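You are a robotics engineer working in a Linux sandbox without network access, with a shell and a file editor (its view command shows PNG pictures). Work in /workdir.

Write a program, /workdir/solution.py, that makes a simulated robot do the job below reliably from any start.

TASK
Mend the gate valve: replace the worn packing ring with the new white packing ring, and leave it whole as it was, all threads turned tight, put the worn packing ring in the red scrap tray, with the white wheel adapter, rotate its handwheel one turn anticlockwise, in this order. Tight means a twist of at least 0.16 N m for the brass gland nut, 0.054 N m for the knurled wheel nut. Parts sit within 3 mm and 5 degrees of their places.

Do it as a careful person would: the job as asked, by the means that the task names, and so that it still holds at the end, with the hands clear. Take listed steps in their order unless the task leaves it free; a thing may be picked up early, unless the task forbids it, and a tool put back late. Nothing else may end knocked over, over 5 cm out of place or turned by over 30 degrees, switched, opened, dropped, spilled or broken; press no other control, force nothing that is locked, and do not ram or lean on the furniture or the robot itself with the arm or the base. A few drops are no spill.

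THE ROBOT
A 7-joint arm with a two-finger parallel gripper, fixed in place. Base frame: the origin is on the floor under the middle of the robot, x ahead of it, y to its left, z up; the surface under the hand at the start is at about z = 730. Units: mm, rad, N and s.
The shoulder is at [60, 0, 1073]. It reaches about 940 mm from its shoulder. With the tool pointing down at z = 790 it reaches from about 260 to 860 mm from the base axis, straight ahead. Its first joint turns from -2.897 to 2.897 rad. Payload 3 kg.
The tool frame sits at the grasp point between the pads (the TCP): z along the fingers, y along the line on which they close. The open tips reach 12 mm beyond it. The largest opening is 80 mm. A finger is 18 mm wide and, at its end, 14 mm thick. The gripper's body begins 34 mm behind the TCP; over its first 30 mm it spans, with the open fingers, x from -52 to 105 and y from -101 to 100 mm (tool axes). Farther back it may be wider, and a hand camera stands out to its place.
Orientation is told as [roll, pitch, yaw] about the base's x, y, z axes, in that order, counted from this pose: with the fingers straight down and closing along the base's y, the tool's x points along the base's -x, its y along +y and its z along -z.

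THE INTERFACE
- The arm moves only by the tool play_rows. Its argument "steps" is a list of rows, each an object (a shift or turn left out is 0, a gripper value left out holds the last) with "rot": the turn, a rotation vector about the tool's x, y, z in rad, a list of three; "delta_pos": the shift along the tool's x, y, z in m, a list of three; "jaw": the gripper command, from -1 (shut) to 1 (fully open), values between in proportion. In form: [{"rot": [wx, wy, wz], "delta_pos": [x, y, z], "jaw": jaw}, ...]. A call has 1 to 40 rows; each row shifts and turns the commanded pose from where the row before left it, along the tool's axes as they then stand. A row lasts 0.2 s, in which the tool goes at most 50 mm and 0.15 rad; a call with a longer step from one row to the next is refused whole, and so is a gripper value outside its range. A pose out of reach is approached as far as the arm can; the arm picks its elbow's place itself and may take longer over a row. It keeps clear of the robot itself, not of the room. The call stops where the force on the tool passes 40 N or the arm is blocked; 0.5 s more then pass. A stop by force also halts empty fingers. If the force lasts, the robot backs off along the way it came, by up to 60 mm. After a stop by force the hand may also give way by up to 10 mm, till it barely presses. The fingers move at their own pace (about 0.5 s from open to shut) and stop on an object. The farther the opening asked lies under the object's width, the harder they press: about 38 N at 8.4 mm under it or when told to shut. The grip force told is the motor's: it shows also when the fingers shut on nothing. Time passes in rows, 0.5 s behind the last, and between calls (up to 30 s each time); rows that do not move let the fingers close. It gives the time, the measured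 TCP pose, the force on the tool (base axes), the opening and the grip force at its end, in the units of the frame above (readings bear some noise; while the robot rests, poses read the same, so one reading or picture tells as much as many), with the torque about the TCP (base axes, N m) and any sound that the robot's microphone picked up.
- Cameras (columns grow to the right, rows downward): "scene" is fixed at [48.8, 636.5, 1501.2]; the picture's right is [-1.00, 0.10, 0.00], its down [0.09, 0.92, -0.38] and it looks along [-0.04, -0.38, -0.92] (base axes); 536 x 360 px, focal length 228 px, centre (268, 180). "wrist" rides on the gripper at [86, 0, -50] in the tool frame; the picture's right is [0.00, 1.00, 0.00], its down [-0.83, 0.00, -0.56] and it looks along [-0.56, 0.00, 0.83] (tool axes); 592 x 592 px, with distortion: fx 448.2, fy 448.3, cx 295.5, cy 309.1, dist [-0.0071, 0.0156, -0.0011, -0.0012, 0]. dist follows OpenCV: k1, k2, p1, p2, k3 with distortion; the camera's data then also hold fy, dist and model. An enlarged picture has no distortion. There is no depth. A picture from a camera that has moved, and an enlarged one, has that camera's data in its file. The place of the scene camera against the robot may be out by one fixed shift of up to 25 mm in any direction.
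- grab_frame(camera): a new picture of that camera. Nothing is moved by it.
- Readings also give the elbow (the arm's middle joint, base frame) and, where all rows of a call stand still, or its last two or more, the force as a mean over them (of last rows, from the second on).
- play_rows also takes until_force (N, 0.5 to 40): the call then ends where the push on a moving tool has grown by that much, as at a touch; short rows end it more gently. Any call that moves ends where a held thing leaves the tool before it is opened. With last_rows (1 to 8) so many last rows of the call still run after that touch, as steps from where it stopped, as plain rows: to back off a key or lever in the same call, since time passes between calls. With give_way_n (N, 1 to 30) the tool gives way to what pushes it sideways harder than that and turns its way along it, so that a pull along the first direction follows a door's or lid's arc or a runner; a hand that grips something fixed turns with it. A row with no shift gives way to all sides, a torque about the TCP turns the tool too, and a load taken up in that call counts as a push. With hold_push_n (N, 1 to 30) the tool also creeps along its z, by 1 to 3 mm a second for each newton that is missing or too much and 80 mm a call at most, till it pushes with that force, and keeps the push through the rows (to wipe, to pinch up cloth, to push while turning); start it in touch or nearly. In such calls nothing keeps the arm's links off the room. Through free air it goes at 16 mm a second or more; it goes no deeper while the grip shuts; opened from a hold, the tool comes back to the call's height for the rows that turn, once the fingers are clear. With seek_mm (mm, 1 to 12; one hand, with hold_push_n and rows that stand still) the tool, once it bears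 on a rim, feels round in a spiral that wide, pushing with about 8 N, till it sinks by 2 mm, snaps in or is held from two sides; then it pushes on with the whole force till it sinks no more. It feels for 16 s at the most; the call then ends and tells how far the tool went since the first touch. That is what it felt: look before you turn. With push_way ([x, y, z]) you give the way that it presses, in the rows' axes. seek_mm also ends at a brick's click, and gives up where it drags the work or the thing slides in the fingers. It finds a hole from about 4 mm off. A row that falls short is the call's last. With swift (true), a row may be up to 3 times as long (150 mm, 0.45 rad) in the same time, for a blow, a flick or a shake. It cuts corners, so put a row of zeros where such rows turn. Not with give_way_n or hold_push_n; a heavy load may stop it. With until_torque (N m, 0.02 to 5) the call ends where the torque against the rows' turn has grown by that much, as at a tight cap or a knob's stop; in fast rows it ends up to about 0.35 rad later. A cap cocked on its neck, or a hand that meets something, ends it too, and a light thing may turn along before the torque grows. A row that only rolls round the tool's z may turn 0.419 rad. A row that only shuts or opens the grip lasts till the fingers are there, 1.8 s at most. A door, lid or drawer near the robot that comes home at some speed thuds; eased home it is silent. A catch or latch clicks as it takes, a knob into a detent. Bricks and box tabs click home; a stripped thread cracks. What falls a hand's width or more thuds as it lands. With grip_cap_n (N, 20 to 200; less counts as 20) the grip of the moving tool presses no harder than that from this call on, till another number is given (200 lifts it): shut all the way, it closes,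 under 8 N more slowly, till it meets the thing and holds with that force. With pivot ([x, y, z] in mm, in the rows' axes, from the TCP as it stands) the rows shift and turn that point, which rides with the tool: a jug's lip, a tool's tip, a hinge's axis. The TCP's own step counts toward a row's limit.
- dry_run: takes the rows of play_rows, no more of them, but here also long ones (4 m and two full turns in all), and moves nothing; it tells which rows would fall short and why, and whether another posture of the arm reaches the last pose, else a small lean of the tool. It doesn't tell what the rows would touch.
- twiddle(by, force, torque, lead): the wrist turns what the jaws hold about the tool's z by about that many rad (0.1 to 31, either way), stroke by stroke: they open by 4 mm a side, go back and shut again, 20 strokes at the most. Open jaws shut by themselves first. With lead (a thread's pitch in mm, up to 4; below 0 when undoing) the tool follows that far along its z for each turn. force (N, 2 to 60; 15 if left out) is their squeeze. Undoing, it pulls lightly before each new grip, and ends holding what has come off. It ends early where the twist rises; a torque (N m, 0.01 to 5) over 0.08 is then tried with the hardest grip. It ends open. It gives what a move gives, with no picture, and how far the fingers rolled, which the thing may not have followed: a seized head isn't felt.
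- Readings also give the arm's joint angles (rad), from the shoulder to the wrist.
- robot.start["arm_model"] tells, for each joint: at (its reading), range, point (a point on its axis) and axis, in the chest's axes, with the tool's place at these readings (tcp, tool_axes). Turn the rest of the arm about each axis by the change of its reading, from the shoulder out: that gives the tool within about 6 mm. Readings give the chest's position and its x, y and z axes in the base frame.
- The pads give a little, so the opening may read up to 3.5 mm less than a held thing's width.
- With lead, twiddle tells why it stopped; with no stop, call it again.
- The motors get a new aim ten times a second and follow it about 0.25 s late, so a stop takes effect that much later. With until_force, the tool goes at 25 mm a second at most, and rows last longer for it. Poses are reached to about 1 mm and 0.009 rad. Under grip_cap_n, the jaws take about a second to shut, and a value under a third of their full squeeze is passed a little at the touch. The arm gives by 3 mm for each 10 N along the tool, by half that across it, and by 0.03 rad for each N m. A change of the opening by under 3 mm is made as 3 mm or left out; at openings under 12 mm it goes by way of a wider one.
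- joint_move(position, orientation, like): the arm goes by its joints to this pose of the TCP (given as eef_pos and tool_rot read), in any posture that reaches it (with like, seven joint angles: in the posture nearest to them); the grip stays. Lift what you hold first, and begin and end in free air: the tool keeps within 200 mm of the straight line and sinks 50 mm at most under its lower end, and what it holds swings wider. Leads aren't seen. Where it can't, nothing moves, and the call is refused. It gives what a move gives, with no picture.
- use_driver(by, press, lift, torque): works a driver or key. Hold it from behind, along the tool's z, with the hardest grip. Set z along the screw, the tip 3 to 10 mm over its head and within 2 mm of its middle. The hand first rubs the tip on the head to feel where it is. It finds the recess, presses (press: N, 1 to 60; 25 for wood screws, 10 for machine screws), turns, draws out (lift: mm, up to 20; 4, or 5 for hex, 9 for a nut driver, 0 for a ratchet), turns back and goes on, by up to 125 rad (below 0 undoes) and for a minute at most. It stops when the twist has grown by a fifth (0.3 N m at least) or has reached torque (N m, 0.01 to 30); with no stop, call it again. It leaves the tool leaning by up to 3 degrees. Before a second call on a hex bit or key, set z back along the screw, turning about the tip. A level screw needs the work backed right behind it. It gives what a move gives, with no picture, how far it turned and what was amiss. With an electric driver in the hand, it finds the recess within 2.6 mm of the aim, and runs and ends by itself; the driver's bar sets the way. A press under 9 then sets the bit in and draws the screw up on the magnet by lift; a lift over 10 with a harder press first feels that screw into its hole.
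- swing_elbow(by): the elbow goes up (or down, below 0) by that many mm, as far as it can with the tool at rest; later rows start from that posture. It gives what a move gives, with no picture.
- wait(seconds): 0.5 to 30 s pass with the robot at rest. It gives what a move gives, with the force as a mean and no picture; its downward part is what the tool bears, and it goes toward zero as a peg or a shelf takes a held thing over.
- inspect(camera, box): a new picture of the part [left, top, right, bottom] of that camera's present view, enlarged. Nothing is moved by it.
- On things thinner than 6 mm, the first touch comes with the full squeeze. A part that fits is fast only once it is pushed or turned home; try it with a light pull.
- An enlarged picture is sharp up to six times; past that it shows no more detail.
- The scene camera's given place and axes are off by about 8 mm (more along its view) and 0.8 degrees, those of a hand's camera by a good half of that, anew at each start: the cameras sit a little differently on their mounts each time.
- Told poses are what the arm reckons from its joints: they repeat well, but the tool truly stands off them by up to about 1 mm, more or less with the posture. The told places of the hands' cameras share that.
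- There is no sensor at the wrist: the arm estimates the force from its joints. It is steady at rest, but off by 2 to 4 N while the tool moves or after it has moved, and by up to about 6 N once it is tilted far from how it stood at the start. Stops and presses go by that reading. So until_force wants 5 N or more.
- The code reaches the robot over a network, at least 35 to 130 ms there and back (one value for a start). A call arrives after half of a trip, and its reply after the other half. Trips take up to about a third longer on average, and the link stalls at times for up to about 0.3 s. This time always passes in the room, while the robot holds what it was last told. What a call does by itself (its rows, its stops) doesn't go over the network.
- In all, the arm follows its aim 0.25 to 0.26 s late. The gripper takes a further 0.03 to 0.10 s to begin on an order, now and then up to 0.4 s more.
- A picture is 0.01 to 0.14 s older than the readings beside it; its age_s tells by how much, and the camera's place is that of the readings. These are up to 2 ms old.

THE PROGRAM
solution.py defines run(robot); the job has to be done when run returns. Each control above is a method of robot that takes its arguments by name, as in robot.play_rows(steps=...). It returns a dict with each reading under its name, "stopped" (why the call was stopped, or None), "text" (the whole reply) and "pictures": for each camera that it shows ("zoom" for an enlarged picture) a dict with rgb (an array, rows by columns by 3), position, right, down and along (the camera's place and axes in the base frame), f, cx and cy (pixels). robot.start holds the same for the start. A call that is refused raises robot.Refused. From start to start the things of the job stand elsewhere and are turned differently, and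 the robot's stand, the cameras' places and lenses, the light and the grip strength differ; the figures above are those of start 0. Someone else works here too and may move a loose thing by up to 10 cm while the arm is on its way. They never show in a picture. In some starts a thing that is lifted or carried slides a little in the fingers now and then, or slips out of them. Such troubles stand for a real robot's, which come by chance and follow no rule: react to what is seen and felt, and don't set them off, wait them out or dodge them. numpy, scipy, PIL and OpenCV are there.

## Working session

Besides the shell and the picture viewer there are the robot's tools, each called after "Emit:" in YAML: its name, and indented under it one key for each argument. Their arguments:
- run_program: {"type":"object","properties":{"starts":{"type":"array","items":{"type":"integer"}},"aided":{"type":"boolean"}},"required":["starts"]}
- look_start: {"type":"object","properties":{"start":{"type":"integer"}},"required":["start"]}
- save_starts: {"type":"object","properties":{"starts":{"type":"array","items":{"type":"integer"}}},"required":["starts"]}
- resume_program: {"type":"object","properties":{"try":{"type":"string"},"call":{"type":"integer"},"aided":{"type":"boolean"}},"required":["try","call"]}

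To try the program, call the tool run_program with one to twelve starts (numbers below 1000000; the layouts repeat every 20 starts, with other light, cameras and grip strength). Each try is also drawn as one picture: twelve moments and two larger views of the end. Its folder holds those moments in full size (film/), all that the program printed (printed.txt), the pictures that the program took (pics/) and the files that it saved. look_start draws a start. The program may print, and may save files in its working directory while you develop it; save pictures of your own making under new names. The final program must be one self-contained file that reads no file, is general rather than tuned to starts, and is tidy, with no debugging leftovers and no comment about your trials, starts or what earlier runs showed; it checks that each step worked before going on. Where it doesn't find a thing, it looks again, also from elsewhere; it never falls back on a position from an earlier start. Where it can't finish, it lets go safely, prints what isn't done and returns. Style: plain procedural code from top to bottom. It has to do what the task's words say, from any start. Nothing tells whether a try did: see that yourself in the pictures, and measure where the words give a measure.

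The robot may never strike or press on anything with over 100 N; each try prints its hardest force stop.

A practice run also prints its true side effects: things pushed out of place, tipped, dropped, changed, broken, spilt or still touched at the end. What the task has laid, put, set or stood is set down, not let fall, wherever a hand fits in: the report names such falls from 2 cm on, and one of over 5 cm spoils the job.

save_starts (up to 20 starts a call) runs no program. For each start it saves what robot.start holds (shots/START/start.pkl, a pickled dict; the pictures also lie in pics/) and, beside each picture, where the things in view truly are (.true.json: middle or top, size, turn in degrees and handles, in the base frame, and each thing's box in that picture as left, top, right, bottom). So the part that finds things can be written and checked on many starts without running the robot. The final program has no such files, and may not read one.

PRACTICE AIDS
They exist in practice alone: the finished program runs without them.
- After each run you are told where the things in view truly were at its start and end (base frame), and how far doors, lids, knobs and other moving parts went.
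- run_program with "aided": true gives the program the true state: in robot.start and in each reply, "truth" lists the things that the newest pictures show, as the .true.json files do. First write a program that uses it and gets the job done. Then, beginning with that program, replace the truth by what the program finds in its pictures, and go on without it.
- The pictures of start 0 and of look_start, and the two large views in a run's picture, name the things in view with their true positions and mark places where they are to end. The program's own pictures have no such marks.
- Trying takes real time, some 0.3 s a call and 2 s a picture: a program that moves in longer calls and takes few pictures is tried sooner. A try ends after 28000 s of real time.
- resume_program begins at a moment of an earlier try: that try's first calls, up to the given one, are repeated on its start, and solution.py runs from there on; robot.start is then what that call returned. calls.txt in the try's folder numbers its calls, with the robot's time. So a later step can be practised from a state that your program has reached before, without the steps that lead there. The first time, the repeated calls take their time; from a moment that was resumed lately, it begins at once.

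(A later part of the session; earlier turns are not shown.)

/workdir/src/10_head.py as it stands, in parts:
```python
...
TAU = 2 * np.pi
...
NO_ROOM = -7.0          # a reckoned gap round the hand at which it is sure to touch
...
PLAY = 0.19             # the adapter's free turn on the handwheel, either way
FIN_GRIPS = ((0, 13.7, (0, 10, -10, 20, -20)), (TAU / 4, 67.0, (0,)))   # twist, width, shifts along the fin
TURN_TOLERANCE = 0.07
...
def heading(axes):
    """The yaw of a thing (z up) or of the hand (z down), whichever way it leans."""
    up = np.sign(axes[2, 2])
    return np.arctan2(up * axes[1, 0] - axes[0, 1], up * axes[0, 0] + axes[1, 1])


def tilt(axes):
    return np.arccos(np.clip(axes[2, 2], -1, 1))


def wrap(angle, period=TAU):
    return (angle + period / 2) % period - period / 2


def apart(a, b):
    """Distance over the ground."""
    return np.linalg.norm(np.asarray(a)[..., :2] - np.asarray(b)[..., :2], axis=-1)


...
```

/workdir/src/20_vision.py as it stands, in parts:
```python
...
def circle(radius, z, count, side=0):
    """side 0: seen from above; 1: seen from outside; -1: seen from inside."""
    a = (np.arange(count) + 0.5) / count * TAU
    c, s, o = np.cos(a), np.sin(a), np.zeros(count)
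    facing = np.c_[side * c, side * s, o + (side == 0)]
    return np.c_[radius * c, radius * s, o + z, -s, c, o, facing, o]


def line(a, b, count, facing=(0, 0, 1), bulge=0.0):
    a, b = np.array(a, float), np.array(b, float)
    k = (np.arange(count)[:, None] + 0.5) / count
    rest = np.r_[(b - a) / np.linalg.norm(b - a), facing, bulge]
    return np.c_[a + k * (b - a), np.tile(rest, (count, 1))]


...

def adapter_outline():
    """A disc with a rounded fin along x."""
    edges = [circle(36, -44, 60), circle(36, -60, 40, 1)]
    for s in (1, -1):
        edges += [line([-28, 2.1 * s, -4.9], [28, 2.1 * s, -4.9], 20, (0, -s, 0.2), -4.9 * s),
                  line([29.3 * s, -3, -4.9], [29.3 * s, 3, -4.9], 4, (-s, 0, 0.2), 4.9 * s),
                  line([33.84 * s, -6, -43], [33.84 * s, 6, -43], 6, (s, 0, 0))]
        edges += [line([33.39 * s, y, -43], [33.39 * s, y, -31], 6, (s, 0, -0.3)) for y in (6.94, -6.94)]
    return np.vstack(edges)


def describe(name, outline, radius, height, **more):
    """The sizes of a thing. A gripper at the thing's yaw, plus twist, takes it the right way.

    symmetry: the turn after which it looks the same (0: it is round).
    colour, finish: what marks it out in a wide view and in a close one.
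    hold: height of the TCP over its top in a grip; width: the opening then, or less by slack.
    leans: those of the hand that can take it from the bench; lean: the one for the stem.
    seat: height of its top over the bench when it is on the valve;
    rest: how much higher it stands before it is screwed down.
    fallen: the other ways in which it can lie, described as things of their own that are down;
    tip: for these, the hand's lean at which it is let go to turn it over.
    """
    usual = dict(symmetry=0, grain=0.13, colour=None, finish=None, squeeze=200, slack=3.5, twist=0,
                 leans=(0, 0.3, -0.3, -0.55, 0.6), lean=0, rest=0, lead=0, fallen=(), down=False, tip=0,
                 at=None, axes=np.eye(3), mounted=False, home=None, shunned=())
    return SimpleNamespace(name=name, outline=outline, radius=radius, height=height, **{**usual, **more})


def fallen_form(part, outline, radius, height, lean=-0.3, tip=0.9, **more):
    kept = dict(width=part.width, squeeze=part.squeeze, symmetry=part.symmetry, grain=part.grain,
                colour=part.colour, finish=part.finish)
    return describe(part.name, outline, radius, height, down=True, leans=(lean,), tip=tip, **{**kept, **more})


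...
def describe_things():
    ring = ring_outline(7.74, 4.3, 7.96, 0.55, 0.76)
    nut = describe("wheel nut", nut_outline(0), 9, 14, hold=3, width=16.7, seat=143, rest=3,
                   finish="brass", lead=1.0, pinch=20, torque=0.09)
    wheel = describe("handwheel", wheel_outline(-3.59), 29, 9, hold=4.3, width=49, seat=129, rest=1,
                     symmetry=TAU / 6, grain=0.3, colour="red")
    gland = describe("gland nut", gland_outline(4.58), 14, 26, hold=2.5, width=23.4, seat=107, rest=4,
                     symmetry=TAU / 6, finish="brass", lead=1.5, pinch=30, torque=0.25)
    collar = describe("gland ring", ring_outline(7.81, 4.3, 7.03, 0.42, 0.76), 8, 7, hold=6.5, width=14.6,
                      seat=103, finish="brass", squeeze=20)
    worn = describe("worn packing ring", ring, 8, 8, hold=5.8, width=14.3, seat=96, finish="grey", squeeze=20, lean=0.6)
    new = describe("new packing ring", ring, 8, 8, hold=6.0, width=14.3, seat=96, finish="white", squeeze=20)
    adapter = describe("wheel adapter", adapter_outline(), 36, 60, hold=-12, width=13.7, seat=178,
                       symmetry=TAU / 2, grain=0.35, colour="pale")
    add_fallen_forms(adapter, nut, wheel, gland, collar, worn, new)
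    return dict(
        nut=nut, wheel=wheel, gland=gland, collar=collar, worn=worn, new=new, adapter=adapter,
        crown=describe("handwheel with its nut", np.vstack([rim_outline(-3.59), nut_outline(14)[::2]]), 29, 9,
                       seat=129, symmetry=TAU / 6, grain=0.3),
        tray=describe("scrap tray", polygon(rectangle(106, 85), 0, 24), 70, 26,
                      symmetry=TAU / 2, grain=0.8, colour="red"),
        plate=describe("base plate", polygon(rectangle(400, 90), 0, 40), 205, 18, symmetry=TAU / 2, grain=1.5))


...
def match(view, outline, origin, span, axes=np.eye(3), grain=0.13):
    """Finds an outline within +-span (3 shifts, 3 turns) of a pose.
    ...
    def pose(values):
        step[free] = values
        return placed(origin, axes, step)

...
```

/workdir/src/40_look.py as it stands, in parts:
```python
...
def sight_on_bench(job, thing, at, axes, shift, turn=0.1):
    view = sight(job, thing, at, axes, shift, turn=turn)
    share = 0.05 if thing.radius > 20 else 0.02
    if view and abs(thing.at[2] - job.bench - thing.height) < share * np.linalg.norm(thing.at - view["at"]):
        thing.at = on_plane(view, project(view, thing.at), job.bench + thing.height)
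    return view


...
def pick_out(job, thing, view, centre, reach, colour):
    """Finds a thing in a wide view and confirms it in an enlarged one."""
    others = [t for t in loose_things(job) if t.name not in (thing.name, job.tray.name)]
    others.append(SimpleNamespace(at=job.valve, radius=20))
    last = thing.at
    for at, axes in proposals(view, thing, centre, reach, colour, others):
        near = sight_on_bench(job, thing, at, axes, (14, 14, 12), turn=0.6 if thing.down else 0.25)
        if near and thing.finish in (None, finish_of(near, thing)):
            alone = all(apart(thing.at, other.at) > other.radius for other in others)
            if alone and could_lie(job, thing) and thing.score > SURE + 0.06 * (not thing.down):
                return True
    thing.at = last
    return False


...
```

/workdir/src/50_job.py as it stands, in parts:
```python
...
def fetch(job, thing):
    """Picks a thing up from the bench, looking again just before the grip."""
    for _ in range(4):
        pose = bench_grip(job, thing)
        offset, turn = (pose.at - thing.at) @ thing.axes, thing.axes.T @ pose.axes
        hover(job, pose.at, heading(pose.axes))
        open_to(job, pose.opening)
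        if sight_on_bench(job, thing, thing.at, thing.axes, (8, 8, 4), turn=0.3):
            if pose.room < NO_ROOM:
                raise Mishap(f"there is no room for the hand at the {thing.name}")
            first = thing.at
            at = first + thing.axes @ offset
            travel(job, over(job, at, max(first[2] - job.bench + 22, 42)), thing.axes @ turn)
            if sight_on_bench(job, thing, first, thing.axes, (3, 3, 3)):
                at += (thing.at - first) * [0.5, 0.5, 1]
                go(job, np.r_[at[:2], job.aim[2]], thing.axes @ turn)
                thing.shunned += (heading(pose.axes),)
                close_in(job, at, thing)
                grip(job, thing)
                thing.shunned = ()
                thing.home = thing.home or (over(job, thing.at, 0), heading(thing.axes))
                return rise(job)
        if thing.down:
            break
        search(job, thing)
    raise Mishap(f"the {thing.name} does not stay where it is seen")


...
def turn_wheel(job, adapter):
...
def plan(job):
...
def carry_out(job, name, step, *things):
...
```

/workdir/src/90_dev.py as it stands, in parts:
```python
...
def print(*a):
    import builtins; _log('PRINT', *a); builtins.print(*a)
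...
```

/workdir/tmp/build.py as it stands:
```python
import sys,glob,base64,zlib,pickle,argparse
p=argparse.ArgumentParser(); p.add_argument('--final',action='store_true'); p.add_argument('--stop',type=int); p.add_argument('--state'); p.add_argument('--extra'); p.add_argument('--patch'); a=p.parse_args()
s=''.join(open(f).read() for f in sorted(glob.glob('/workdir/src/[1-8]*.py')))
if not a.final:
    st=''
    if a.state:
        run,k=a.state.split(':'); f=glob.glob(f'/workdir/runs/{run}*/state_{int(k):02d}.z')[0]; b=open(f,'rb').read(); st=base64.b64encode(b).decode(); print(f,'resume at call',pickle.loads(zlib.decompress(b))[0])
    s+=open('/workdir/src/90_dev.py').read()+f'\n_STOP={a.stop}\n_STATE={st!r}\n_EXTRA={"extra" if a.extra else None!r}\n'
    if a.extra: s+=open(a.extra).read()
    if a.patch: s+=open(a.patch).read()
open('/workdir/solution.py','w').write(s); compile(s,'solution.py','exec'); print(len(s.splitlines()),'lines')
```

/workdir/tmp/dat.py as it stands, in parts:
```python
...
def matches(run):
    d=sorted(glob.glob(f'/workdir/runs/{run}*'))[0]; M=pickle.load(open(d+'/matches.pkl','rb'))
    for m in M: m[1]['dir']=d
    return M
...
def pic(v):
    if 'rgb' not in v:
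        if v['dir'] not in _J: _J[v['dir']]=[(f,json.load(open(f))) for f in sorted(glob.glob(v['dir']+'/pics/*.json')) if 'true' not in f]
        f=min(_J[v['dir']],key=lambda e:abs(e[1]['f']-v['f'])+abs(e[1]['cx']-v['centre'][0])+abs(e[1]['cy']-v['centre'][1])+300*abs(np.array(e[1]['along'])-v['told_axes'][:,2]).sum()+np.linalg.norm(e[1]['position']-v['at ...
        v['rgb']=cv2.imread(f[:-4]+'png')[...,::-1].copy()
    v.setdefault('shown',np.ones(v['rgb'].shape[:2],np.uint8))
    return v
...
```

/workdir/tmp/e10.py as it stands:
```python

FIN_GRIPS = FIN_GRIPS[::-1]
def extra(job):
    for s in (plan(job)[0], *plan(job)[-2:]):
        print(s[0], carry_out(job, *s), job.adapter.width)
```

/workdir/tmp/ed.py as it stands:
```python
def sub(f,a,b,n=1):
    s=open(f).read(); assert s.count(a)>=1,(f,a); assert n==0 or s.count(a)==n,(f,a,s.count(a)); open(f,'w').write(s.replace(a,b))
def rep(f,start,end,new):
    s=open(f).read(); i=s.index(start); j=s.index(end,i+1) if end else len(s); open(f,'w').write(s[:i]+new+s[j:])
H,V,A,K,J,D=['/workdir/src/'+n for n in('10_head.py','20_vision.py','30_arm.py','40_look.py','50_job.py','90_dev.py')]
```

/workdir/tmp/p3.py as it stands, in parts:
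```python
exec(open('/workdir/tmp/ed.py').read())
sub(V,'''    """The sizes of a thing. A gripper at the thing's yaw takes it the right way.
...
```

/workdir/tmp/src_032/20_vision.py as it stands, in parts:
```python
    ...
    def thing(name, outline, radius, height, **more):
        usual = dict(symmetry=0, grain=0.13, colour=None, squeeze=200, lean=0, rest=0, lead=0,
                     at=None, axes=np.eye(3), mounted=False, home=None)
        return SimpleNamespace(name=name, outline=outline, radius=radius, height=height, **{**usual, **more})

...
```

View /workdir/tmp/a.png

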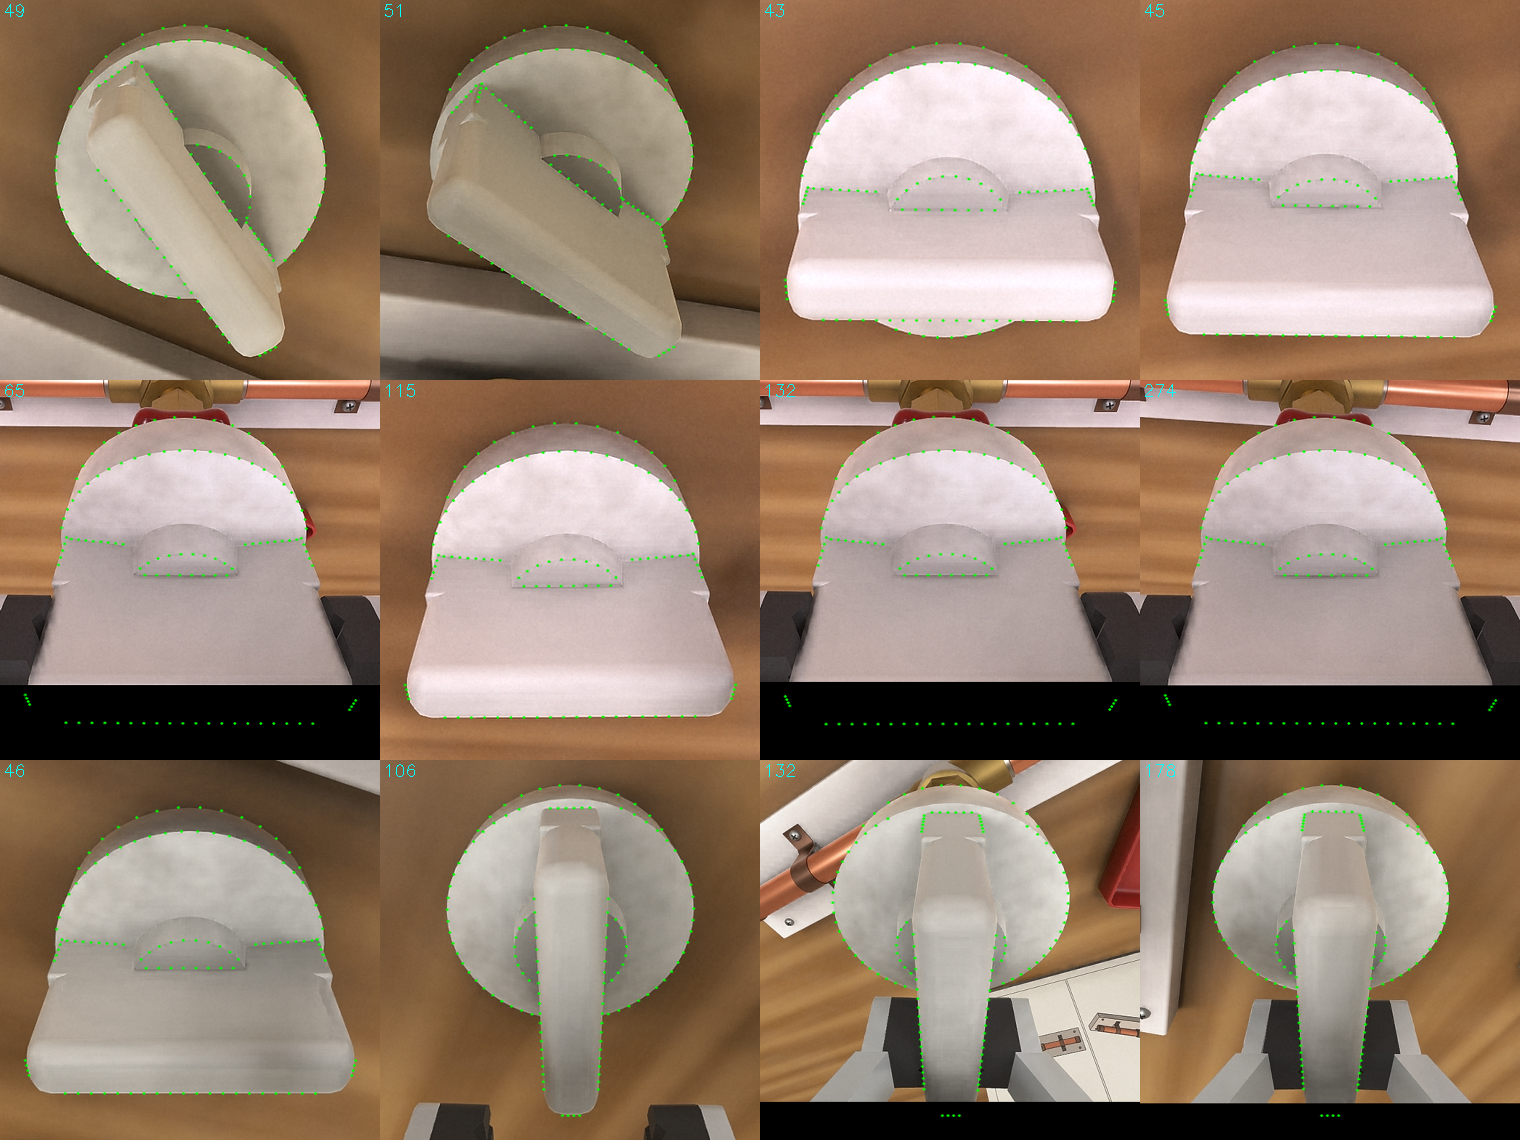

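```bash
cd /workdir && cat > tmp/p4.py <<'EOF'
exec(open('/workdir/tmp/ed.py').read())
rep(V,'def adapter_outline():','def describe(','''def adapter_outline():
    """A disc with a boss and a rounded fin along x, which hides what lies close behind it."""
    rims = np.vstack([circle(36, -43.2, 60), circle(15, -29.1, 24)])
    rims = rims[abs(rims[:, 1]) > 7.5]
    rims[:, 7:9] = np.c_[-np.sign(rims[:, 1]) * rims[:, 2], abs(rims[:, 1]) - 7]
    edges = [rims, circle(36, -60, 40, 1)]
    for s in (1, -1):
        edges += [line([-28, 2.1 * s, -4.9], [28, 2.1 * s, -4.9], 20, (0, -s, 0.2), -4.9 * s),
                  line([29.3 * s, -3, -4.9], [29.3 * s, 3, -4.9], 4, (-s, 0, 0.2), 4.9 * s),
                  line([33.84 * s, -6, -43], [33.84 * s, 6, -43], 6, (s, 0, 0)),
                  line([-12, 6.94 * s, -29.1], [12, 6.94 * s, -29.1], 8, (0, s, 0))]
        for y in (6.94, -6.94):
            edges += [line([33.39 * s, y, -43], [33.39 * s, y, -31], 6, facing) for facing in ((s, 0, -0.3), (0, y, -2))]
            edges.append(line([16 * s, y, -39.25], [33 * s, y, -41.35], 8, (0, y, 0)))
    return np.vstack(edges)


''')
EOF
python3 tmp/p4.py && cat > tmp/t25.py <<'EOF'
exec(open('/workdir/tmp/t8.py').read())
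from multiprocessing import Pool
old={}; exec(''.join(open(f).read() for f in sorted(glob.glob('/workdir/tmp/src_043/[1-2]*.py'))),old)
OLD=old['adapter_outline'](); NEW=adapter_outline()
def one(run):
    cv2.setNumThreads(1); out=[]
    for m in matches(run):
        if m[0]!='adapter': continue
        v=pic(m[1]); t=[x for x in v['truth'] if 'adapter' in x['name'] and 'centre' in x]
        real=bool(t) and apart(t[0]['centre'],m[2])<22 and t[0]['tilt']<3
        row=[run,v['call'],'false' if not real else 'held' if v['held'] else 'bench%d'%m[3][0]]
        if not real and t and apart(t[0]['centre'],m[2])<70: continue
        for o in (OLD,NEW):
            span=m[3].copy()
            if o is NEW and span[0]>=8 and not v['held']: span[5]=np.pi/2
            r=match(v,o,m[2],span,m[4],.35)
            row+=[r[2],apart(r[0],t[0]['centre']) if real else 0,np.degrees(wrap(heading(r[1])-np.radians(t[0]['yaw']),np.pi)) if real else 0, np.degrees(tilt(r[1])), r[0][2]-t[0]['foot_top_z'][1] if real else 0]
        out.append(row)
    return out
runs=[d.split('/')[-1] for d in sorted(glob.glob('/workdir/runs/03[89]_start*'))]+['045_start16','045_start18','045_start6']
with Pool(8) as p: R=sum(p.map(one,runs),[])
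pickle.dump(R,open('/workdir/tmp/t25.pkl','wb'))
for kind in sorted({r[2] for r in R}):
    for grp in ('03','045'):
        a=np.array([r[3:] for r in R if r[2]==kind and r[0].startswith(grp)])
        if not len(a): continue
        for n,k in (('old',0),('new',5)):
            b=a[:,k:k+5]; ok=b[:,0]>.5
            print(kind,grp,len(a),n,'score',np.percentile(b[:,0],[0,10,50,90,100]),'pass',ok.sum(),*([] if kind=='false' else ['xy',np.percentile(b[ok,1],[50,90,100]),'yaw',np.percentile(abs(b[ok,2]),[50,90,100]),'tilt',np.percentile(b[ok,3],[50,90,100]),'dz',np.percentile(b[ok,4],[0,50,100])]))
EOF
nproc; time python3 tmp/t25.py
```

```text
2
bench12 045 2 old score [0.68 0.71 0.79 0.88 0.9 ] pass 2 xy [0.81 0.81 0.81] yaw [4.58 8.06 8.93] tilt [0. 0. 0.] dz [0.19 0.97 1.74]
bench12 045 2 new score [0.74 0.76 0.84 0.91 0.93] pass 2 xy [0.8  0.86 0.88] yaw [0.29 0.33 0.34] tilt [0. 0. 0.] dz [-0.6   0.09  0.78]
bench14 03 26 old score [0.41 0.72 0.76 0.84 0.86] pass 25 xy [1.52 3.4  3.56] yaw [ 0.41  2.1  52.35] tilt [0. 0. 0.] dz [-3.54 -0.22  2.34]
bench14 03 26 new score [0.38 0.77 0.82 0.86 0.87] pass 25 xy [1.25 2.16 3.74] yaw [0.28 0.75 1.51] tilt [0. 0. 0.] dz [-2.09 -0.74  0.41]
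bench14 045 4 old score [0.61 0.64 0.74 0.84 0.87] pass 4 xy [1.46 2.78 3.03] yaw [ 0.35 38.52 54.8 ] tilt [0. 0. 0.] dz [-3.8  -0.39  1.72]
bench14 045 4 new score [0.72 0.75 0.83 0.85 0.86] pass 4 xy [1.41 1.95 2.15] yaw [0.4  0.78 0.89] tilt [0. 0. 0.] dz [-2.81 -1.    0.47]
bench18 045 1 old score [0.89 0.89 0.89 0.89 0.89] pass 1 xy [0.17 0.17 0.17] yaw [0.1 0.1 0.1] tilt [0. 0. 0.] dz [2.61 2.61 2.61]
bench18 045 1 new score [0.9 0.9 0.9 0.9 0.9] pass 1 xy [0.24 0.24 0.24] yaw [0.05 0.05 0.05] tilt [0. 0. 0.] dz [1.54 1.54 1.54]
bench3 03 25 old score [0.46 0.84 0.87 0.89 0.89] pass 24 xy [0.69 1.25 1.91] yaw [0.29 0.48 0.91] tilt [0. 0. 0.] dz [-0.73  0.86  1.9 ]
bench3 03 25 new score [0.38 0.88 0.91 0.93 0.94] pass 24 xy [0.72 1.34 1.86] yaw [0.28 0.46 0.92] tilt [0. 0. 0.] dz [-1.71 -0.07  1.13]
bench3 045 18 old score [0.54 0.6  0.69 0.72 0.81] pass 18 xy [0.69 0.99 1.35] yaw [ 0.49 86.33 88.88] tilt [0. 0. 0.] dz [-1.32  0.81  2.33]
bench3 045 18 new score [0.32 0.33 0.83 0.88 0.88] pass 10 xy [0.59 0.99 1.28] yaw [0.15 0.5  0.56] tilt [0. 0. 0.] dz [-1.1  -0.61  0.77]
bench8 03 46 old score [0.52 0.87 0.9  0.92 0.93] pass 46 xy [0.71 1.38 1.99] yaw [ 0.24  0.72 35.54] tilt [0. 0. 0.] dz [-0.97  0.92  2.27]
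bench8 03 46 new score [0.78 0.88 0.92 0.95 0.96] pass 46 xy [0.77 1.4  1.92] yaw [0.26 0.57 0.94] tilt [0. 0. 0.] dz [-2.02 -0.04  1.27]
bench8 045 18 old score [0.55 0.64 0.68 0.74 0.92] pass 18 xy [0.69 1.38 1.85] yaw [ 2.92 87.49 88.25] tilt [0. 0. 0.] dz [-1.84  0.58  1.74]
bench8 045 18 new score [0.64 0.74 0.88 0.95 0.96] pass 18 xy [0.69 1.41 1.85] yaw [0.43 0.74 0.78] tilt [0. 0. 0.] dz [-3.22 -0.15  0.75]
false 03 32 old score [0.05 0.22 0.28 0.37 0.38] pass 0
false 03 32 new score [0.05 0.22 0.31 0.37 0.39] pass 0
false 045 4 old score [0.23 0.23 0.25 0.36 0.4 ] pass 0
false 045 4 new score [0.28 0.29 0.32 0.37 0.4 ] pass 0
held 03 58 old score [0.62 0.69 0.74 0.8  0.82] pass 58 xy [0.67 1.3  2.54] yaw [0.3  0.58 1.08] tilt [0.34 0.55 0.75] dz [-1.41  0.52  2.11]
held 03 58 new score [0.62 0.7  0.76 0.84 0.89] pass 58 xy [0.71 1.51 2.58] yaw [0.31 0.58 1.03] tilt [0.46 0.78 1.08] dz [-2.15 -0.23  1.42]
held 045 43 old score [-0.03  0.1   0.51  0.6   0.7 ] pass 22 xy [1.28 2.28 8.97] yaw [11.29 20.61 24.14] tilt [ 1.05  2.02 11.44] dz [-8.47 -0.29  1.88]
held 045 43 new score [0.49 0.58 0.77 0.83 0.85] pass 42 xy [0.84 2.5  3.33] yaw [ 0.61 12.48 19.59] tilt [1.09 3.06 3.89] dz [-2.26 -0.1   3.66]
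real	9m24.813s
user	17m44.361s
sys	0m29.313s
```

```bash
cd /workdir && cat > tmp/p5.py <<'EOF'
exec(open('/workdir/tmp/ed.py').read())
sub(V,"""    symmetry: the turn after which it looks the same (0: it is round).
""","""    symmetry: the turn after which it looks the same (0: it is round); swivel: the doubt in a guess at its yaw.
""")
sub(V,"usual = dict(symmetry=0, grain=0.13,","usual = dict(symmetry=0, swivel=0.3, grain=0.13,")
sub(V,"                colour=part.colour, finish=part.finish)","                colour=part.colour, finish=part.finish, swivel=0.6)")
sub(V,"""symmetry=TAU / 2, grain=0.35, colour="pale")""","""symmetry=TAU / 2, swivel=TAU / 4, grain=0.35, colour="pale")""")
sub(K,"turn=0.6 if thing.down else 0.25)","turn=thing.swivel)")
sub(J,"""        if sight_on_bench(job, thing, thing.at, thing.axes, (8, 8, 4), turn=0.3):
            if pose.room < NO_ROOM:
""","""        if sight_on_bench(job, thing, thing.at, thing.axes, (8, 8, 4), turn=thing.swivel):
            if abs(wrap(heading(thing.axes @ turn) - heading(pose.axes))) > 0.3:
                continue
            if pose.room < NO_ROOM:
""")
sub(H,"(TAU / 4, 67.0, (0,))","(TAU / 4, 67.6, (0,))")
EOF
python3 tmp/p5.py && python3 tmp/build.py --extra tmp/e10.py
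```

```text
1662 lines
```

Emit:
run_program:
  starts: [16,18,1,6,10,12]
  aided: true

```text
start 16: the program ran to its end; ended at 196 s after 136 calls; force stops 0; side effects: none; picture: runs/046_start16/film.png
truly, at the start (base frame, mm): brass gland nut middle [258.0, 513.0, 824.0], turned -45.0 degrees; red practice handwheel middle [258.0, 513.0, 855.0], turned -45.0 degrees; knurled wheel nut middle [258.0, 513.0, 866.0], turned -45.0 degrees; red scrap tray top [209.0, 806.0, 734.0], turned 68.0 degrees; white wheel adapter middle [329.0, 586.0, 760.0], turned -75.0 degrees
truly, at the end (base frame, mm): brass gland nut middle [258.0, 513.0, 824.0], turned -45.0 degrees; red practice handwheel middle [258.0, 513.0, 855.0], turned -48.0 degrees; knurled wheel nut middle [258.0, 513.0, 866.0], turned -48.0 degrees; red scrap tray top [209.0, 806.0, 734.0], turned 68.0 degrees; white wheel adapter middle [328.0, 587.0, 760.0], turned -75.0 degrees; leaflet middle [582.0, 691.0, 863.0], turned -48.0 degrees; red scrap tray middle [209.0, 806.0, 743.0], turned 68.0 degrees
truly, parts that move: brass valve stem turns from 0 (shut) to 1440 (open) degrees: -0 at the start, -0 to 356.8 on the way, 356.8 at the end
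find the valve and the things True 13.7
turn the handwheel True 67.6
put the wheel adapter back True 67.6

start 18: the program ran to its end; ended at 190 s after 134 calls; force stops 0; side effects: none; picture: runs/046_start18/film.png
truly, at the start (base frame, mm): brass gland nut middle [223.0, 477.0, 824.0], turned -45.0 degrees; red practice handwheel middle [223.0, 477.0, 855.0], turned -45.0 degrees; knurled wheel nut middle [223.0, 477.0, 866.0], turned -45.0 degrees; red scrap tray top [262.0, 613.0, 734.0], turned 19.0 degrees; white wheel adapter middle [387.0, 505.0, 760.0], turned 88.0 degrees; brass valve stem middle [223.0, 477.0, 839.0], turned to -0.0 degrees (shut 0.0, open 1440.0); red scrap tray middle [262.0, 613.0, 743.0], turned 19.0 degrees; leaflet middle [466.0, 710.0, 863.0], turned -50.0 degrees
truly, at the end (base frame, mm): red practice handwheel middle [223.0, 477.0, 855.0], turned -47.0 degrees; knurled wheel nut middle [223.0, 477.0, 866.0], turned -47.0 degrees; red scrap tray top [262.0, 613.0, 734.0], turned 19.0 degrees; white wheel adapter middle [387.0, 505.0, 760.0], turned 88.0 degrees; leaflet middle [466.0, 710.0, 863.0], turned -50.0 degrees; red scrap tray middle [262.0, 613.0, 743.0], turned 19.0 degrees
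truly, parts that move: brass valve stem turns from 0 (shut) to 1440 (open) degrees: -0 at the start, -0 to 357.9 on the way, 357.9 at the end
find the valve and the things True 13.7
turn the handwheel True 67.6
put the wheel adapter back True 67.6

start 1: the program ran to its end; ended at 187 s after 138 calls; force stops 0; side effects: none; picture: runs/046_start1/film.png
truly, at the start (base frame, mm): white packing ring middle [465.0, 350.0, 748.0], turned -90.0 degrees; brass gland nut middle [445.0, 80.0, 824.0], turned -90.0 degrees; red practice handwheel middle [445.0, 80.0, 855.0], turned -90.0 degrees; knurled wheel nut middle [445.0, 80.0, 866.0], turned -90.0 degrees; red scrap tray top [576.0, 210.0, 734.0], turned 145.0 degrees; white wheel adapter middle [545.0, 11.0, 760.0], turned 108.0 degrees; brass valve stem middle [445.0, 80.0, 839.0], turned to -0.0 degrees (shut 0.0, open 1440.0); red scrap tray middle [576.0, 210.0, 743.0], turned 145.0 degrees
truly, at the end (base frame, mm): brass gland nut middle [445.0, 80.0, 824.0], turned -90.0 degrees; red practice handwheel middle [445.0, 80.0, 855.0], turned -92.0 degrees; knurled wheel nut middle [445.0, 80.0, 866.0], turned -92.0 degrees; red scrap tray top [576.0, 210.0, 734.0], turned 145.0 degrees; white wheel adapter middle [545.0, 12.0, 760.0], turned 112.0 degrees; red scrap tray middle [576.0, 210.0, 743.0], turned 145.0 degrees; leaflet middle [787.0, 172.0, 863.0], turned -98.0 degrees
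truly, parts that move: brass valve stem turns from 0 (shut) to 1440 (open) degrees: -0 at the start, -0 to 358.2 on the way, 358.2 at the end
find the valve and the things True 13.7
turn the handwheel True 67.6
put the wheel adapter back True 67.6

start 6: the program ran to its end; ended at 170 s after 121 calls; force stops 0; side effects: none; picture: runs/046_start6/film.png
truly, at the start (base frame, mm): brass gland nut middle [293.0, 548.0, 824.0], turned -45.0 degrees; red practice handwheel middle [293.0, 548.0, 855.0], turned -45.0 degrees; knurled wheel nut middle [293.0, 548.0, 866.0], turned -45.0 degrees; red scrap tray top [359.0, 687.0, 734.0], turned -78.0 degrees; white wheel adapter middle [456.0, 588.0, 760.0], turned 121.0 degrees; red scrap tray middle [359.0, 687.0, 743.0], turned -78.0 degrees
truly, at the end (base frame, mm): red scrap tray top [359.0, 687.0, 734.0], turned -78.0 degrees; white wheel adapter middle [457.0, 588.0, 760.0], turned 121.0 degrees; red scrap tray middle [359.0, 687.0, 743.0], turned -78.0 degrees; leaflet middle [596.0, 777.0, 863.0], turned -46.0 degrees
truly, parts that move: brass valve stem turns from 0 (shut) to 1440 (open) degrees: -0 at the start, -0 to 360.2 on the way, 360.2 at the end
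find the valve and the things True 13.7
turn the handwheel True 67.6
put the wheel adapter back True 67.6

start 10: the program ran to its end; ended at 172 s after 127 calls; force stops 0; side effects: none; picture: runs/046_start10/film.png
truly, at the start (base frame, mm): white packing ring middle [152.0, 576.0, 748.0], turned -45.0 degrees; brass gland nut middle [329.0, 371.0, 824.0], turned -45.0 degrees; red practice handwheel middle [329.0, 371.0, 855.0], turned -45.0 degrees; knurled wheel nut middle [329.0, 371.0, 866.0], turned -45.0 degrees; red scrap tray top [261.0, 649.0, 734.0], turned -107.0 degrees; white wheel adapter middle [376.0, 505.0, 760.0], turned 100.0 degrees; brass valve stem middle [329.0, 371.0, 839.0], turned to -0.0 degrees (shut 0.0, open 1440.0)
truly, at the end (base frame, mm): white packing ring middle [152.0, 576.0, 748.0], turned -45.0 degrees; brass gland nut middle [329.0, 371.0, 824.0], turned -45.0 degrees; red practice handwheel middle [329.0, 371.0, 855.0], turned -45.0 degrees; knurled wheel nut middle [329.0, 371.0, 866.0], turned -45.0 degrees; red scrap tray top [261.0, 649.0, 734.0], turned -107.0 degrees; white wheel adapter middle [376.0, 505.0, 760.0], turned 101.0 degrees; red scrap tray middle [261.0, 649.0, 743.0], turned -107.0 degrees; leaflet middle [597.0, 625.0, 863.0], turned -49.0 degrees
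truly, parts that move: brass valve stem turns from 0 (shut) to 1440 (open) degrees: -0 at the start, -0 to 360.1 on the way, 360.1 at the end
find the valve and the things True 13.7
turn the handwheel True 67.6
put the wheel adapter back True 67.6

start 12: the program ran to its end; ended at 193 s after 143 calls; force stops 0; side effects: none; picture: runs/046_start12/film.png
truly, at the start (base frame, mm): white packing ring middle [116.0, 753.0, 748.0], turned -45.0 degrees; brass gland nut middle [293.0, 548.0, 824.0], turned -45.0 degrees; red practice handwheel middle [293.0, 548.0, 855.0], turned -45.0 degrees; knurled wheel nut middle [293.0, 548.0, 866.0], turned -45.0 degrees; red scrap tray top [356.0, 655.0, 734.0], turned 52.0 degrees; white wheel adapter middle [474.0, 516.0, 760.0], turned 101.0 degrees
truly, at the end (base frame, mm): white packing ring middle [116.0, 753.0, 748.0], turned -45.0 degrees; red practice handwheel middle [293.0, 548.0, 855.0], turned -50.0 degrees; knurled wheel nut middle [293.0, 548.0, 866.0], turned -50.0 degrees; red scrap tray top [356.0, 655.0, 734.0], turned 52.0 degrees; white wheel adapter middle [474.0, 516.0, 760.0], turned 101.0 degrees; red scrap tray middle [356.0, 655.0, 743.0], turned 52.0 degrees; leaflet middle [478.0, 840.0, 863.0], turned -54.0 degrees
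truly, parts that move: brass valve stem turns from 0 (shut) to 1440 (open) degrees: -0 at the start, -0 to 355.4 on the way, 355.4 at the end
find the valve and the things True 13.7
Trouble with 'turn the handwheel': the handwheel has not gone round by just one turn.
turn the handwheel True 67.6
put the wheel adapter back True 67.6
```

```bash
cd /workdir && cat > tmp/e11.py <<'EOF'

def extra(job):
    global PLAY
    carry_out(job, *plan(job)[0])
    PLAY = 0.0 if job.valve[0] > 400 else 0.39
    try: turn_wheel(job, job.adapter)
    except Mishap as e: print(e, np.degrees(job.turned))
    PLAY = 0.19
    for s in plan(job)[-2:]:
        print(s[0], carry_out(job, *s), np.degrees(job.turned))
EOF
python3 tmp/build.py --extra tmp/e11.py
```

```text
1667 lines
```

Emit:
run_program:
  starts: [3,13,6,10]
  aided: true

```text
start 3: the program ran to its end; ended at 236 s after 174 calls; force stops 0; side effects: none; picture: runs/047_start3/film.png
truly, at the start (base frame, mm): white packing ring middle [465.0, 250.0, 748.0], turned -90.0 degrees; brass gland nut middle [445.0, -20.0, 824.0], turned -90.0 degrees; red practice handwheel middle [445.0, -20.0, 855.0], turned -90.0 degrees; knurled wheel nut middle [445.0, -20.0, 866.0], turned -90.0 degrees; red scrap tray top [617.0, 48.0, 734.0], turned 130.0 degrees; white wheel adapter middle [583.0, -197.0, 760.0], turned -97.0 degrees; brass valve stem middle [445.0, -20.0, 839.0], turned to -0.0 degrees (shut 0.0, open 1440.0); red scrap tray middle [617.0, 48.0, 743.0], turned 130.0 degrees; leaflet middle [816.0, -53.0, 863.0], turned -90.0 degrees
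truly, at the end (base frame, mm): white packing ring middle [465.0, 250.0, 748.0], turned -90.0 degrees; brass gland nut middle [445.0, -20.0, 824.0], turned -90.0 degrees; red practice handwheel middle [445.0, -20.0, 855.0], turned -90.0 degrees; knurled wheel nut middle [445.0, -20.0, 866.0], turned -90.0 degrees; red scrap tray top [617.0, 48.0, 734.0], turned 130.0 degrees; white wheel adapter middle [583.0, -196.0, 760.0], turned -97.0 degrees; leaflet middle [816.0, -53.0, 863.0], turned -90.0 degrees; red scrap tray middle [617.0, 48.0, 743.0], turned 130.0 degrees
truly, parts that move: brass valve stem turns from 0 (shut) to 1440 (open) degrees: -0 at the start, -0 to 360.3 on the way, 360.3 at the end
the handwheel has not gone round by just one turn 348.6552637951921
turn the handwheel True 360.2115855186339
put the wheel adapter back True 360.2115855186339

start 13: the program ran to its end; ended at 237 s after 192 calls; force stops 0; side effects: none; picture: runs/047_start13/film.png
truly, at the start (base frame, mm): white packing ring middle [258.0, 612.0, 748.0], turned -45.0 degrees; brass gland nut middle [435.0, 407.0, 824.0], turned -45.0 degrees; red practice handwheel middle [435.0, 407.0, 855.0], turned -45.0 degrees; knurled wheel nut middle [435.0, 407.0, 866.0], turned -45.0 degrees; red scrap tray top [461.0, 558.0, 734.0], turned 88.0 degrees; white wheel adapter middle [638.0, 347.0, 760.0], turned -142.0 degrees
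truly, at the end (base frame, mm): white packing ring middle [258.0, 612.0, 748.0], turned -45.0 degrees; brass gland nut middle [435.0, 407.0, 824.0], turned -45.0 degrees; red practice handwheel middle [435.0, 407.0, 855.0], turned -44.0 degrees; knurled wheel nut middle [435.0, 407.0, 866.0], turned -44.0 degrees; red scrap tray top [461.0, 558.0, 734.0], turned 88.0 degrees; white wheel adapter middle [638.0, 347.0, 760.0], turned -142.0 degrees; leaflet middle [653.0, 656.0, 863.0], turned -43.0 degrees; red scrap tray middle [461.0, 558.0, 743.0], turned 88.0 degrees
truly, parts that move: brass valve stem turns from 0 (shut) to 1440 (open) degrees: -0 at the start, -0 to 360.6 on the way, 360.6 at the end
the handwheel has not gone round by just one turn 351.0714959129839
turn the handwheel True 360.37437030079735
put the wheel adapter back True 360.37437030079735

start 6: the program ran to its end; ended at 241 s after 179 calls; force stops 0; side effects: none; picture: runs/047_start6/film.png
truly, at the start (base frame, mm): brass gland nut middle [293.0, 548.0, 824.0], turned -45.0 degrees; red practice handwheel middle [293.0, 548.0, 855.0], turned -45.0 degrees; knurled wheel nut middle [293.0, 548.0, 866.0], turned -45.0 degrees; red scrap tray top [359.0, 687.0, 734.0], turned -78.0 degrees; white wheel adapter middle [456.0, 588.0, 760.0], turned 121.0 degrees; red scrap tray middle [359.0, 687.0, 743.0], turned -78.0 degrees
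truly, at the end (base frame, mm): white packing ring middle [117.0, 753.0, 748.0], turned -45.0 degrees; red scrap tray top [359.0, 687.0, 734.0], turned -78.0 degrees; white wheel adapter middle [457.0, 587.0, 760.0], turned 121.0 degrees; red scrap tray middle [359.0, 687.0, 743.0], turned -78.0 degrees; leaflet middle [596.0, 777.0, 863.0], turned -46.0 degrees
truly, parts that move: brass valve stem turns from 0 (shut) to 1440 (open) degrees: -0 at the start, -0 to 370.5 on the way, 360.7 at the end
the handwheel has not gone round by just one turn 370.2885543237692
turn the handwheel True 360.10362763713977
put the wheel adapter back True 360.10362763713977

start 10: the program ran to its end; ended at 261 s after 199 calls; force stops 0; side effects: none; picture: runs/047_start10/film.png
truly, at the start (base frame, mm): white packing ring middle [152.0, 576.0, 748.0], turned -45.0 degrees; brass gland nut middle [329.0, 371.0, 824.0], turned -45.0 degrees; red practice handwheel middle [329.0, 371.0, 855.0], turned -45.0 degrees; knurled wheel nut middle [329.0, 371.0, 866.0], turned -45.0 degrees; red scrap tray top [261.0, 649.0, 734.0], turned -107.0 degrees; white wheel adapter middle [376.0, 505.0, 760.0], turned 100.0 degrees; brass valve stem middle [329.0, 371.0, 839.0], turned to -0.0 degrees (shut 0.0, open 1440.0)
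truly, at the end (base frame, mm): white packing ring middle [152.0, 576.0, 748.0], turned -45.0 degrees; brass gland nut middle [329.0, 371.0, 824.0], turned -45.0 degrees; red practice handwheel middle [329.0, 371.0, 855.0], turned -45.0 degrees; knurled wheel nut middle [329.0, 371.0, 866.0], turned -45.0 degrees; red scrap tray top [261.0, 649.0, 734.0], turned -107.0 degrees; white wheel adapter middle [384.0, 444.0, 760.0], turned 108.0 degrees; brass valve stem middle [329.0, 371.0, 839.0], turned to 360.0 degrees (shut 0.0, open 1440.0); leaflet middle [597.0, 625.0, 863.0], turned -49.0 degrees; red scrap tray middle [261.0, 649.0, 743.0], turned -107.0 degrees
truly, parts that move: brass valve stem turns from 0 (shut) to 1440 (open) degrees: -0 at the start, -0 to 370.2 on the way, 360 at the end
the handwheel has not gone round by just one turn 370.20782346596474
turn the handwheel True 360.0722517300843
put the wheel adapter back True 360.0722517300843
```

```bash
cd /workdir && grep "match adapter" runs/047_start10/log.txt | head -4 | cut -c1-190; cp -r src tmp/src_047; python3 tmp/build.py; df -h /workdir | tail -1; du -sh runs
```

```text
[32] match adapter  score 0.84 [376.27 505.25 789.97] d [1.46 0.12 0.17] rpy [  0.    0.  100.3] span [14. 12.  0.] 1.9s ('TRUE', [376.0, 505.0], [730.0, 790.0], 100.0, 0)
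[46] match adapter  score 0.92 [376.22 505.43 790.34] d [-0.13  0.05  0.54] rpy [  0.   0. 100.] span [8. 4. 0.] 0.7s ('TRUE', [376.0, 505.0], [730.0, 790.0], 100.0, 0)
[48] match adapter  score 0.03 [378.58 508.34 793.87] d [2.4  2.67 4.06] rpy [  0.    0.  103.2] span [3. 3. 0.] 0.5s ('TRUE', [384.0, 443.0], [730.0, 790.0], 108.0, 0)
[54] match adapter  score 0.78 [384.86 443.42 786.31] d [ 3.28  0.39 -9.49] rpy [  0.    0.  107.1] span [14. 12.  0.] 1.5s ('TRUE', [384.0, 443.0], [730.0, 790.0], 108.0, 0)
1657 lines
/dev/vda        252G   10G   72G  13% /
8.5G	runs
```

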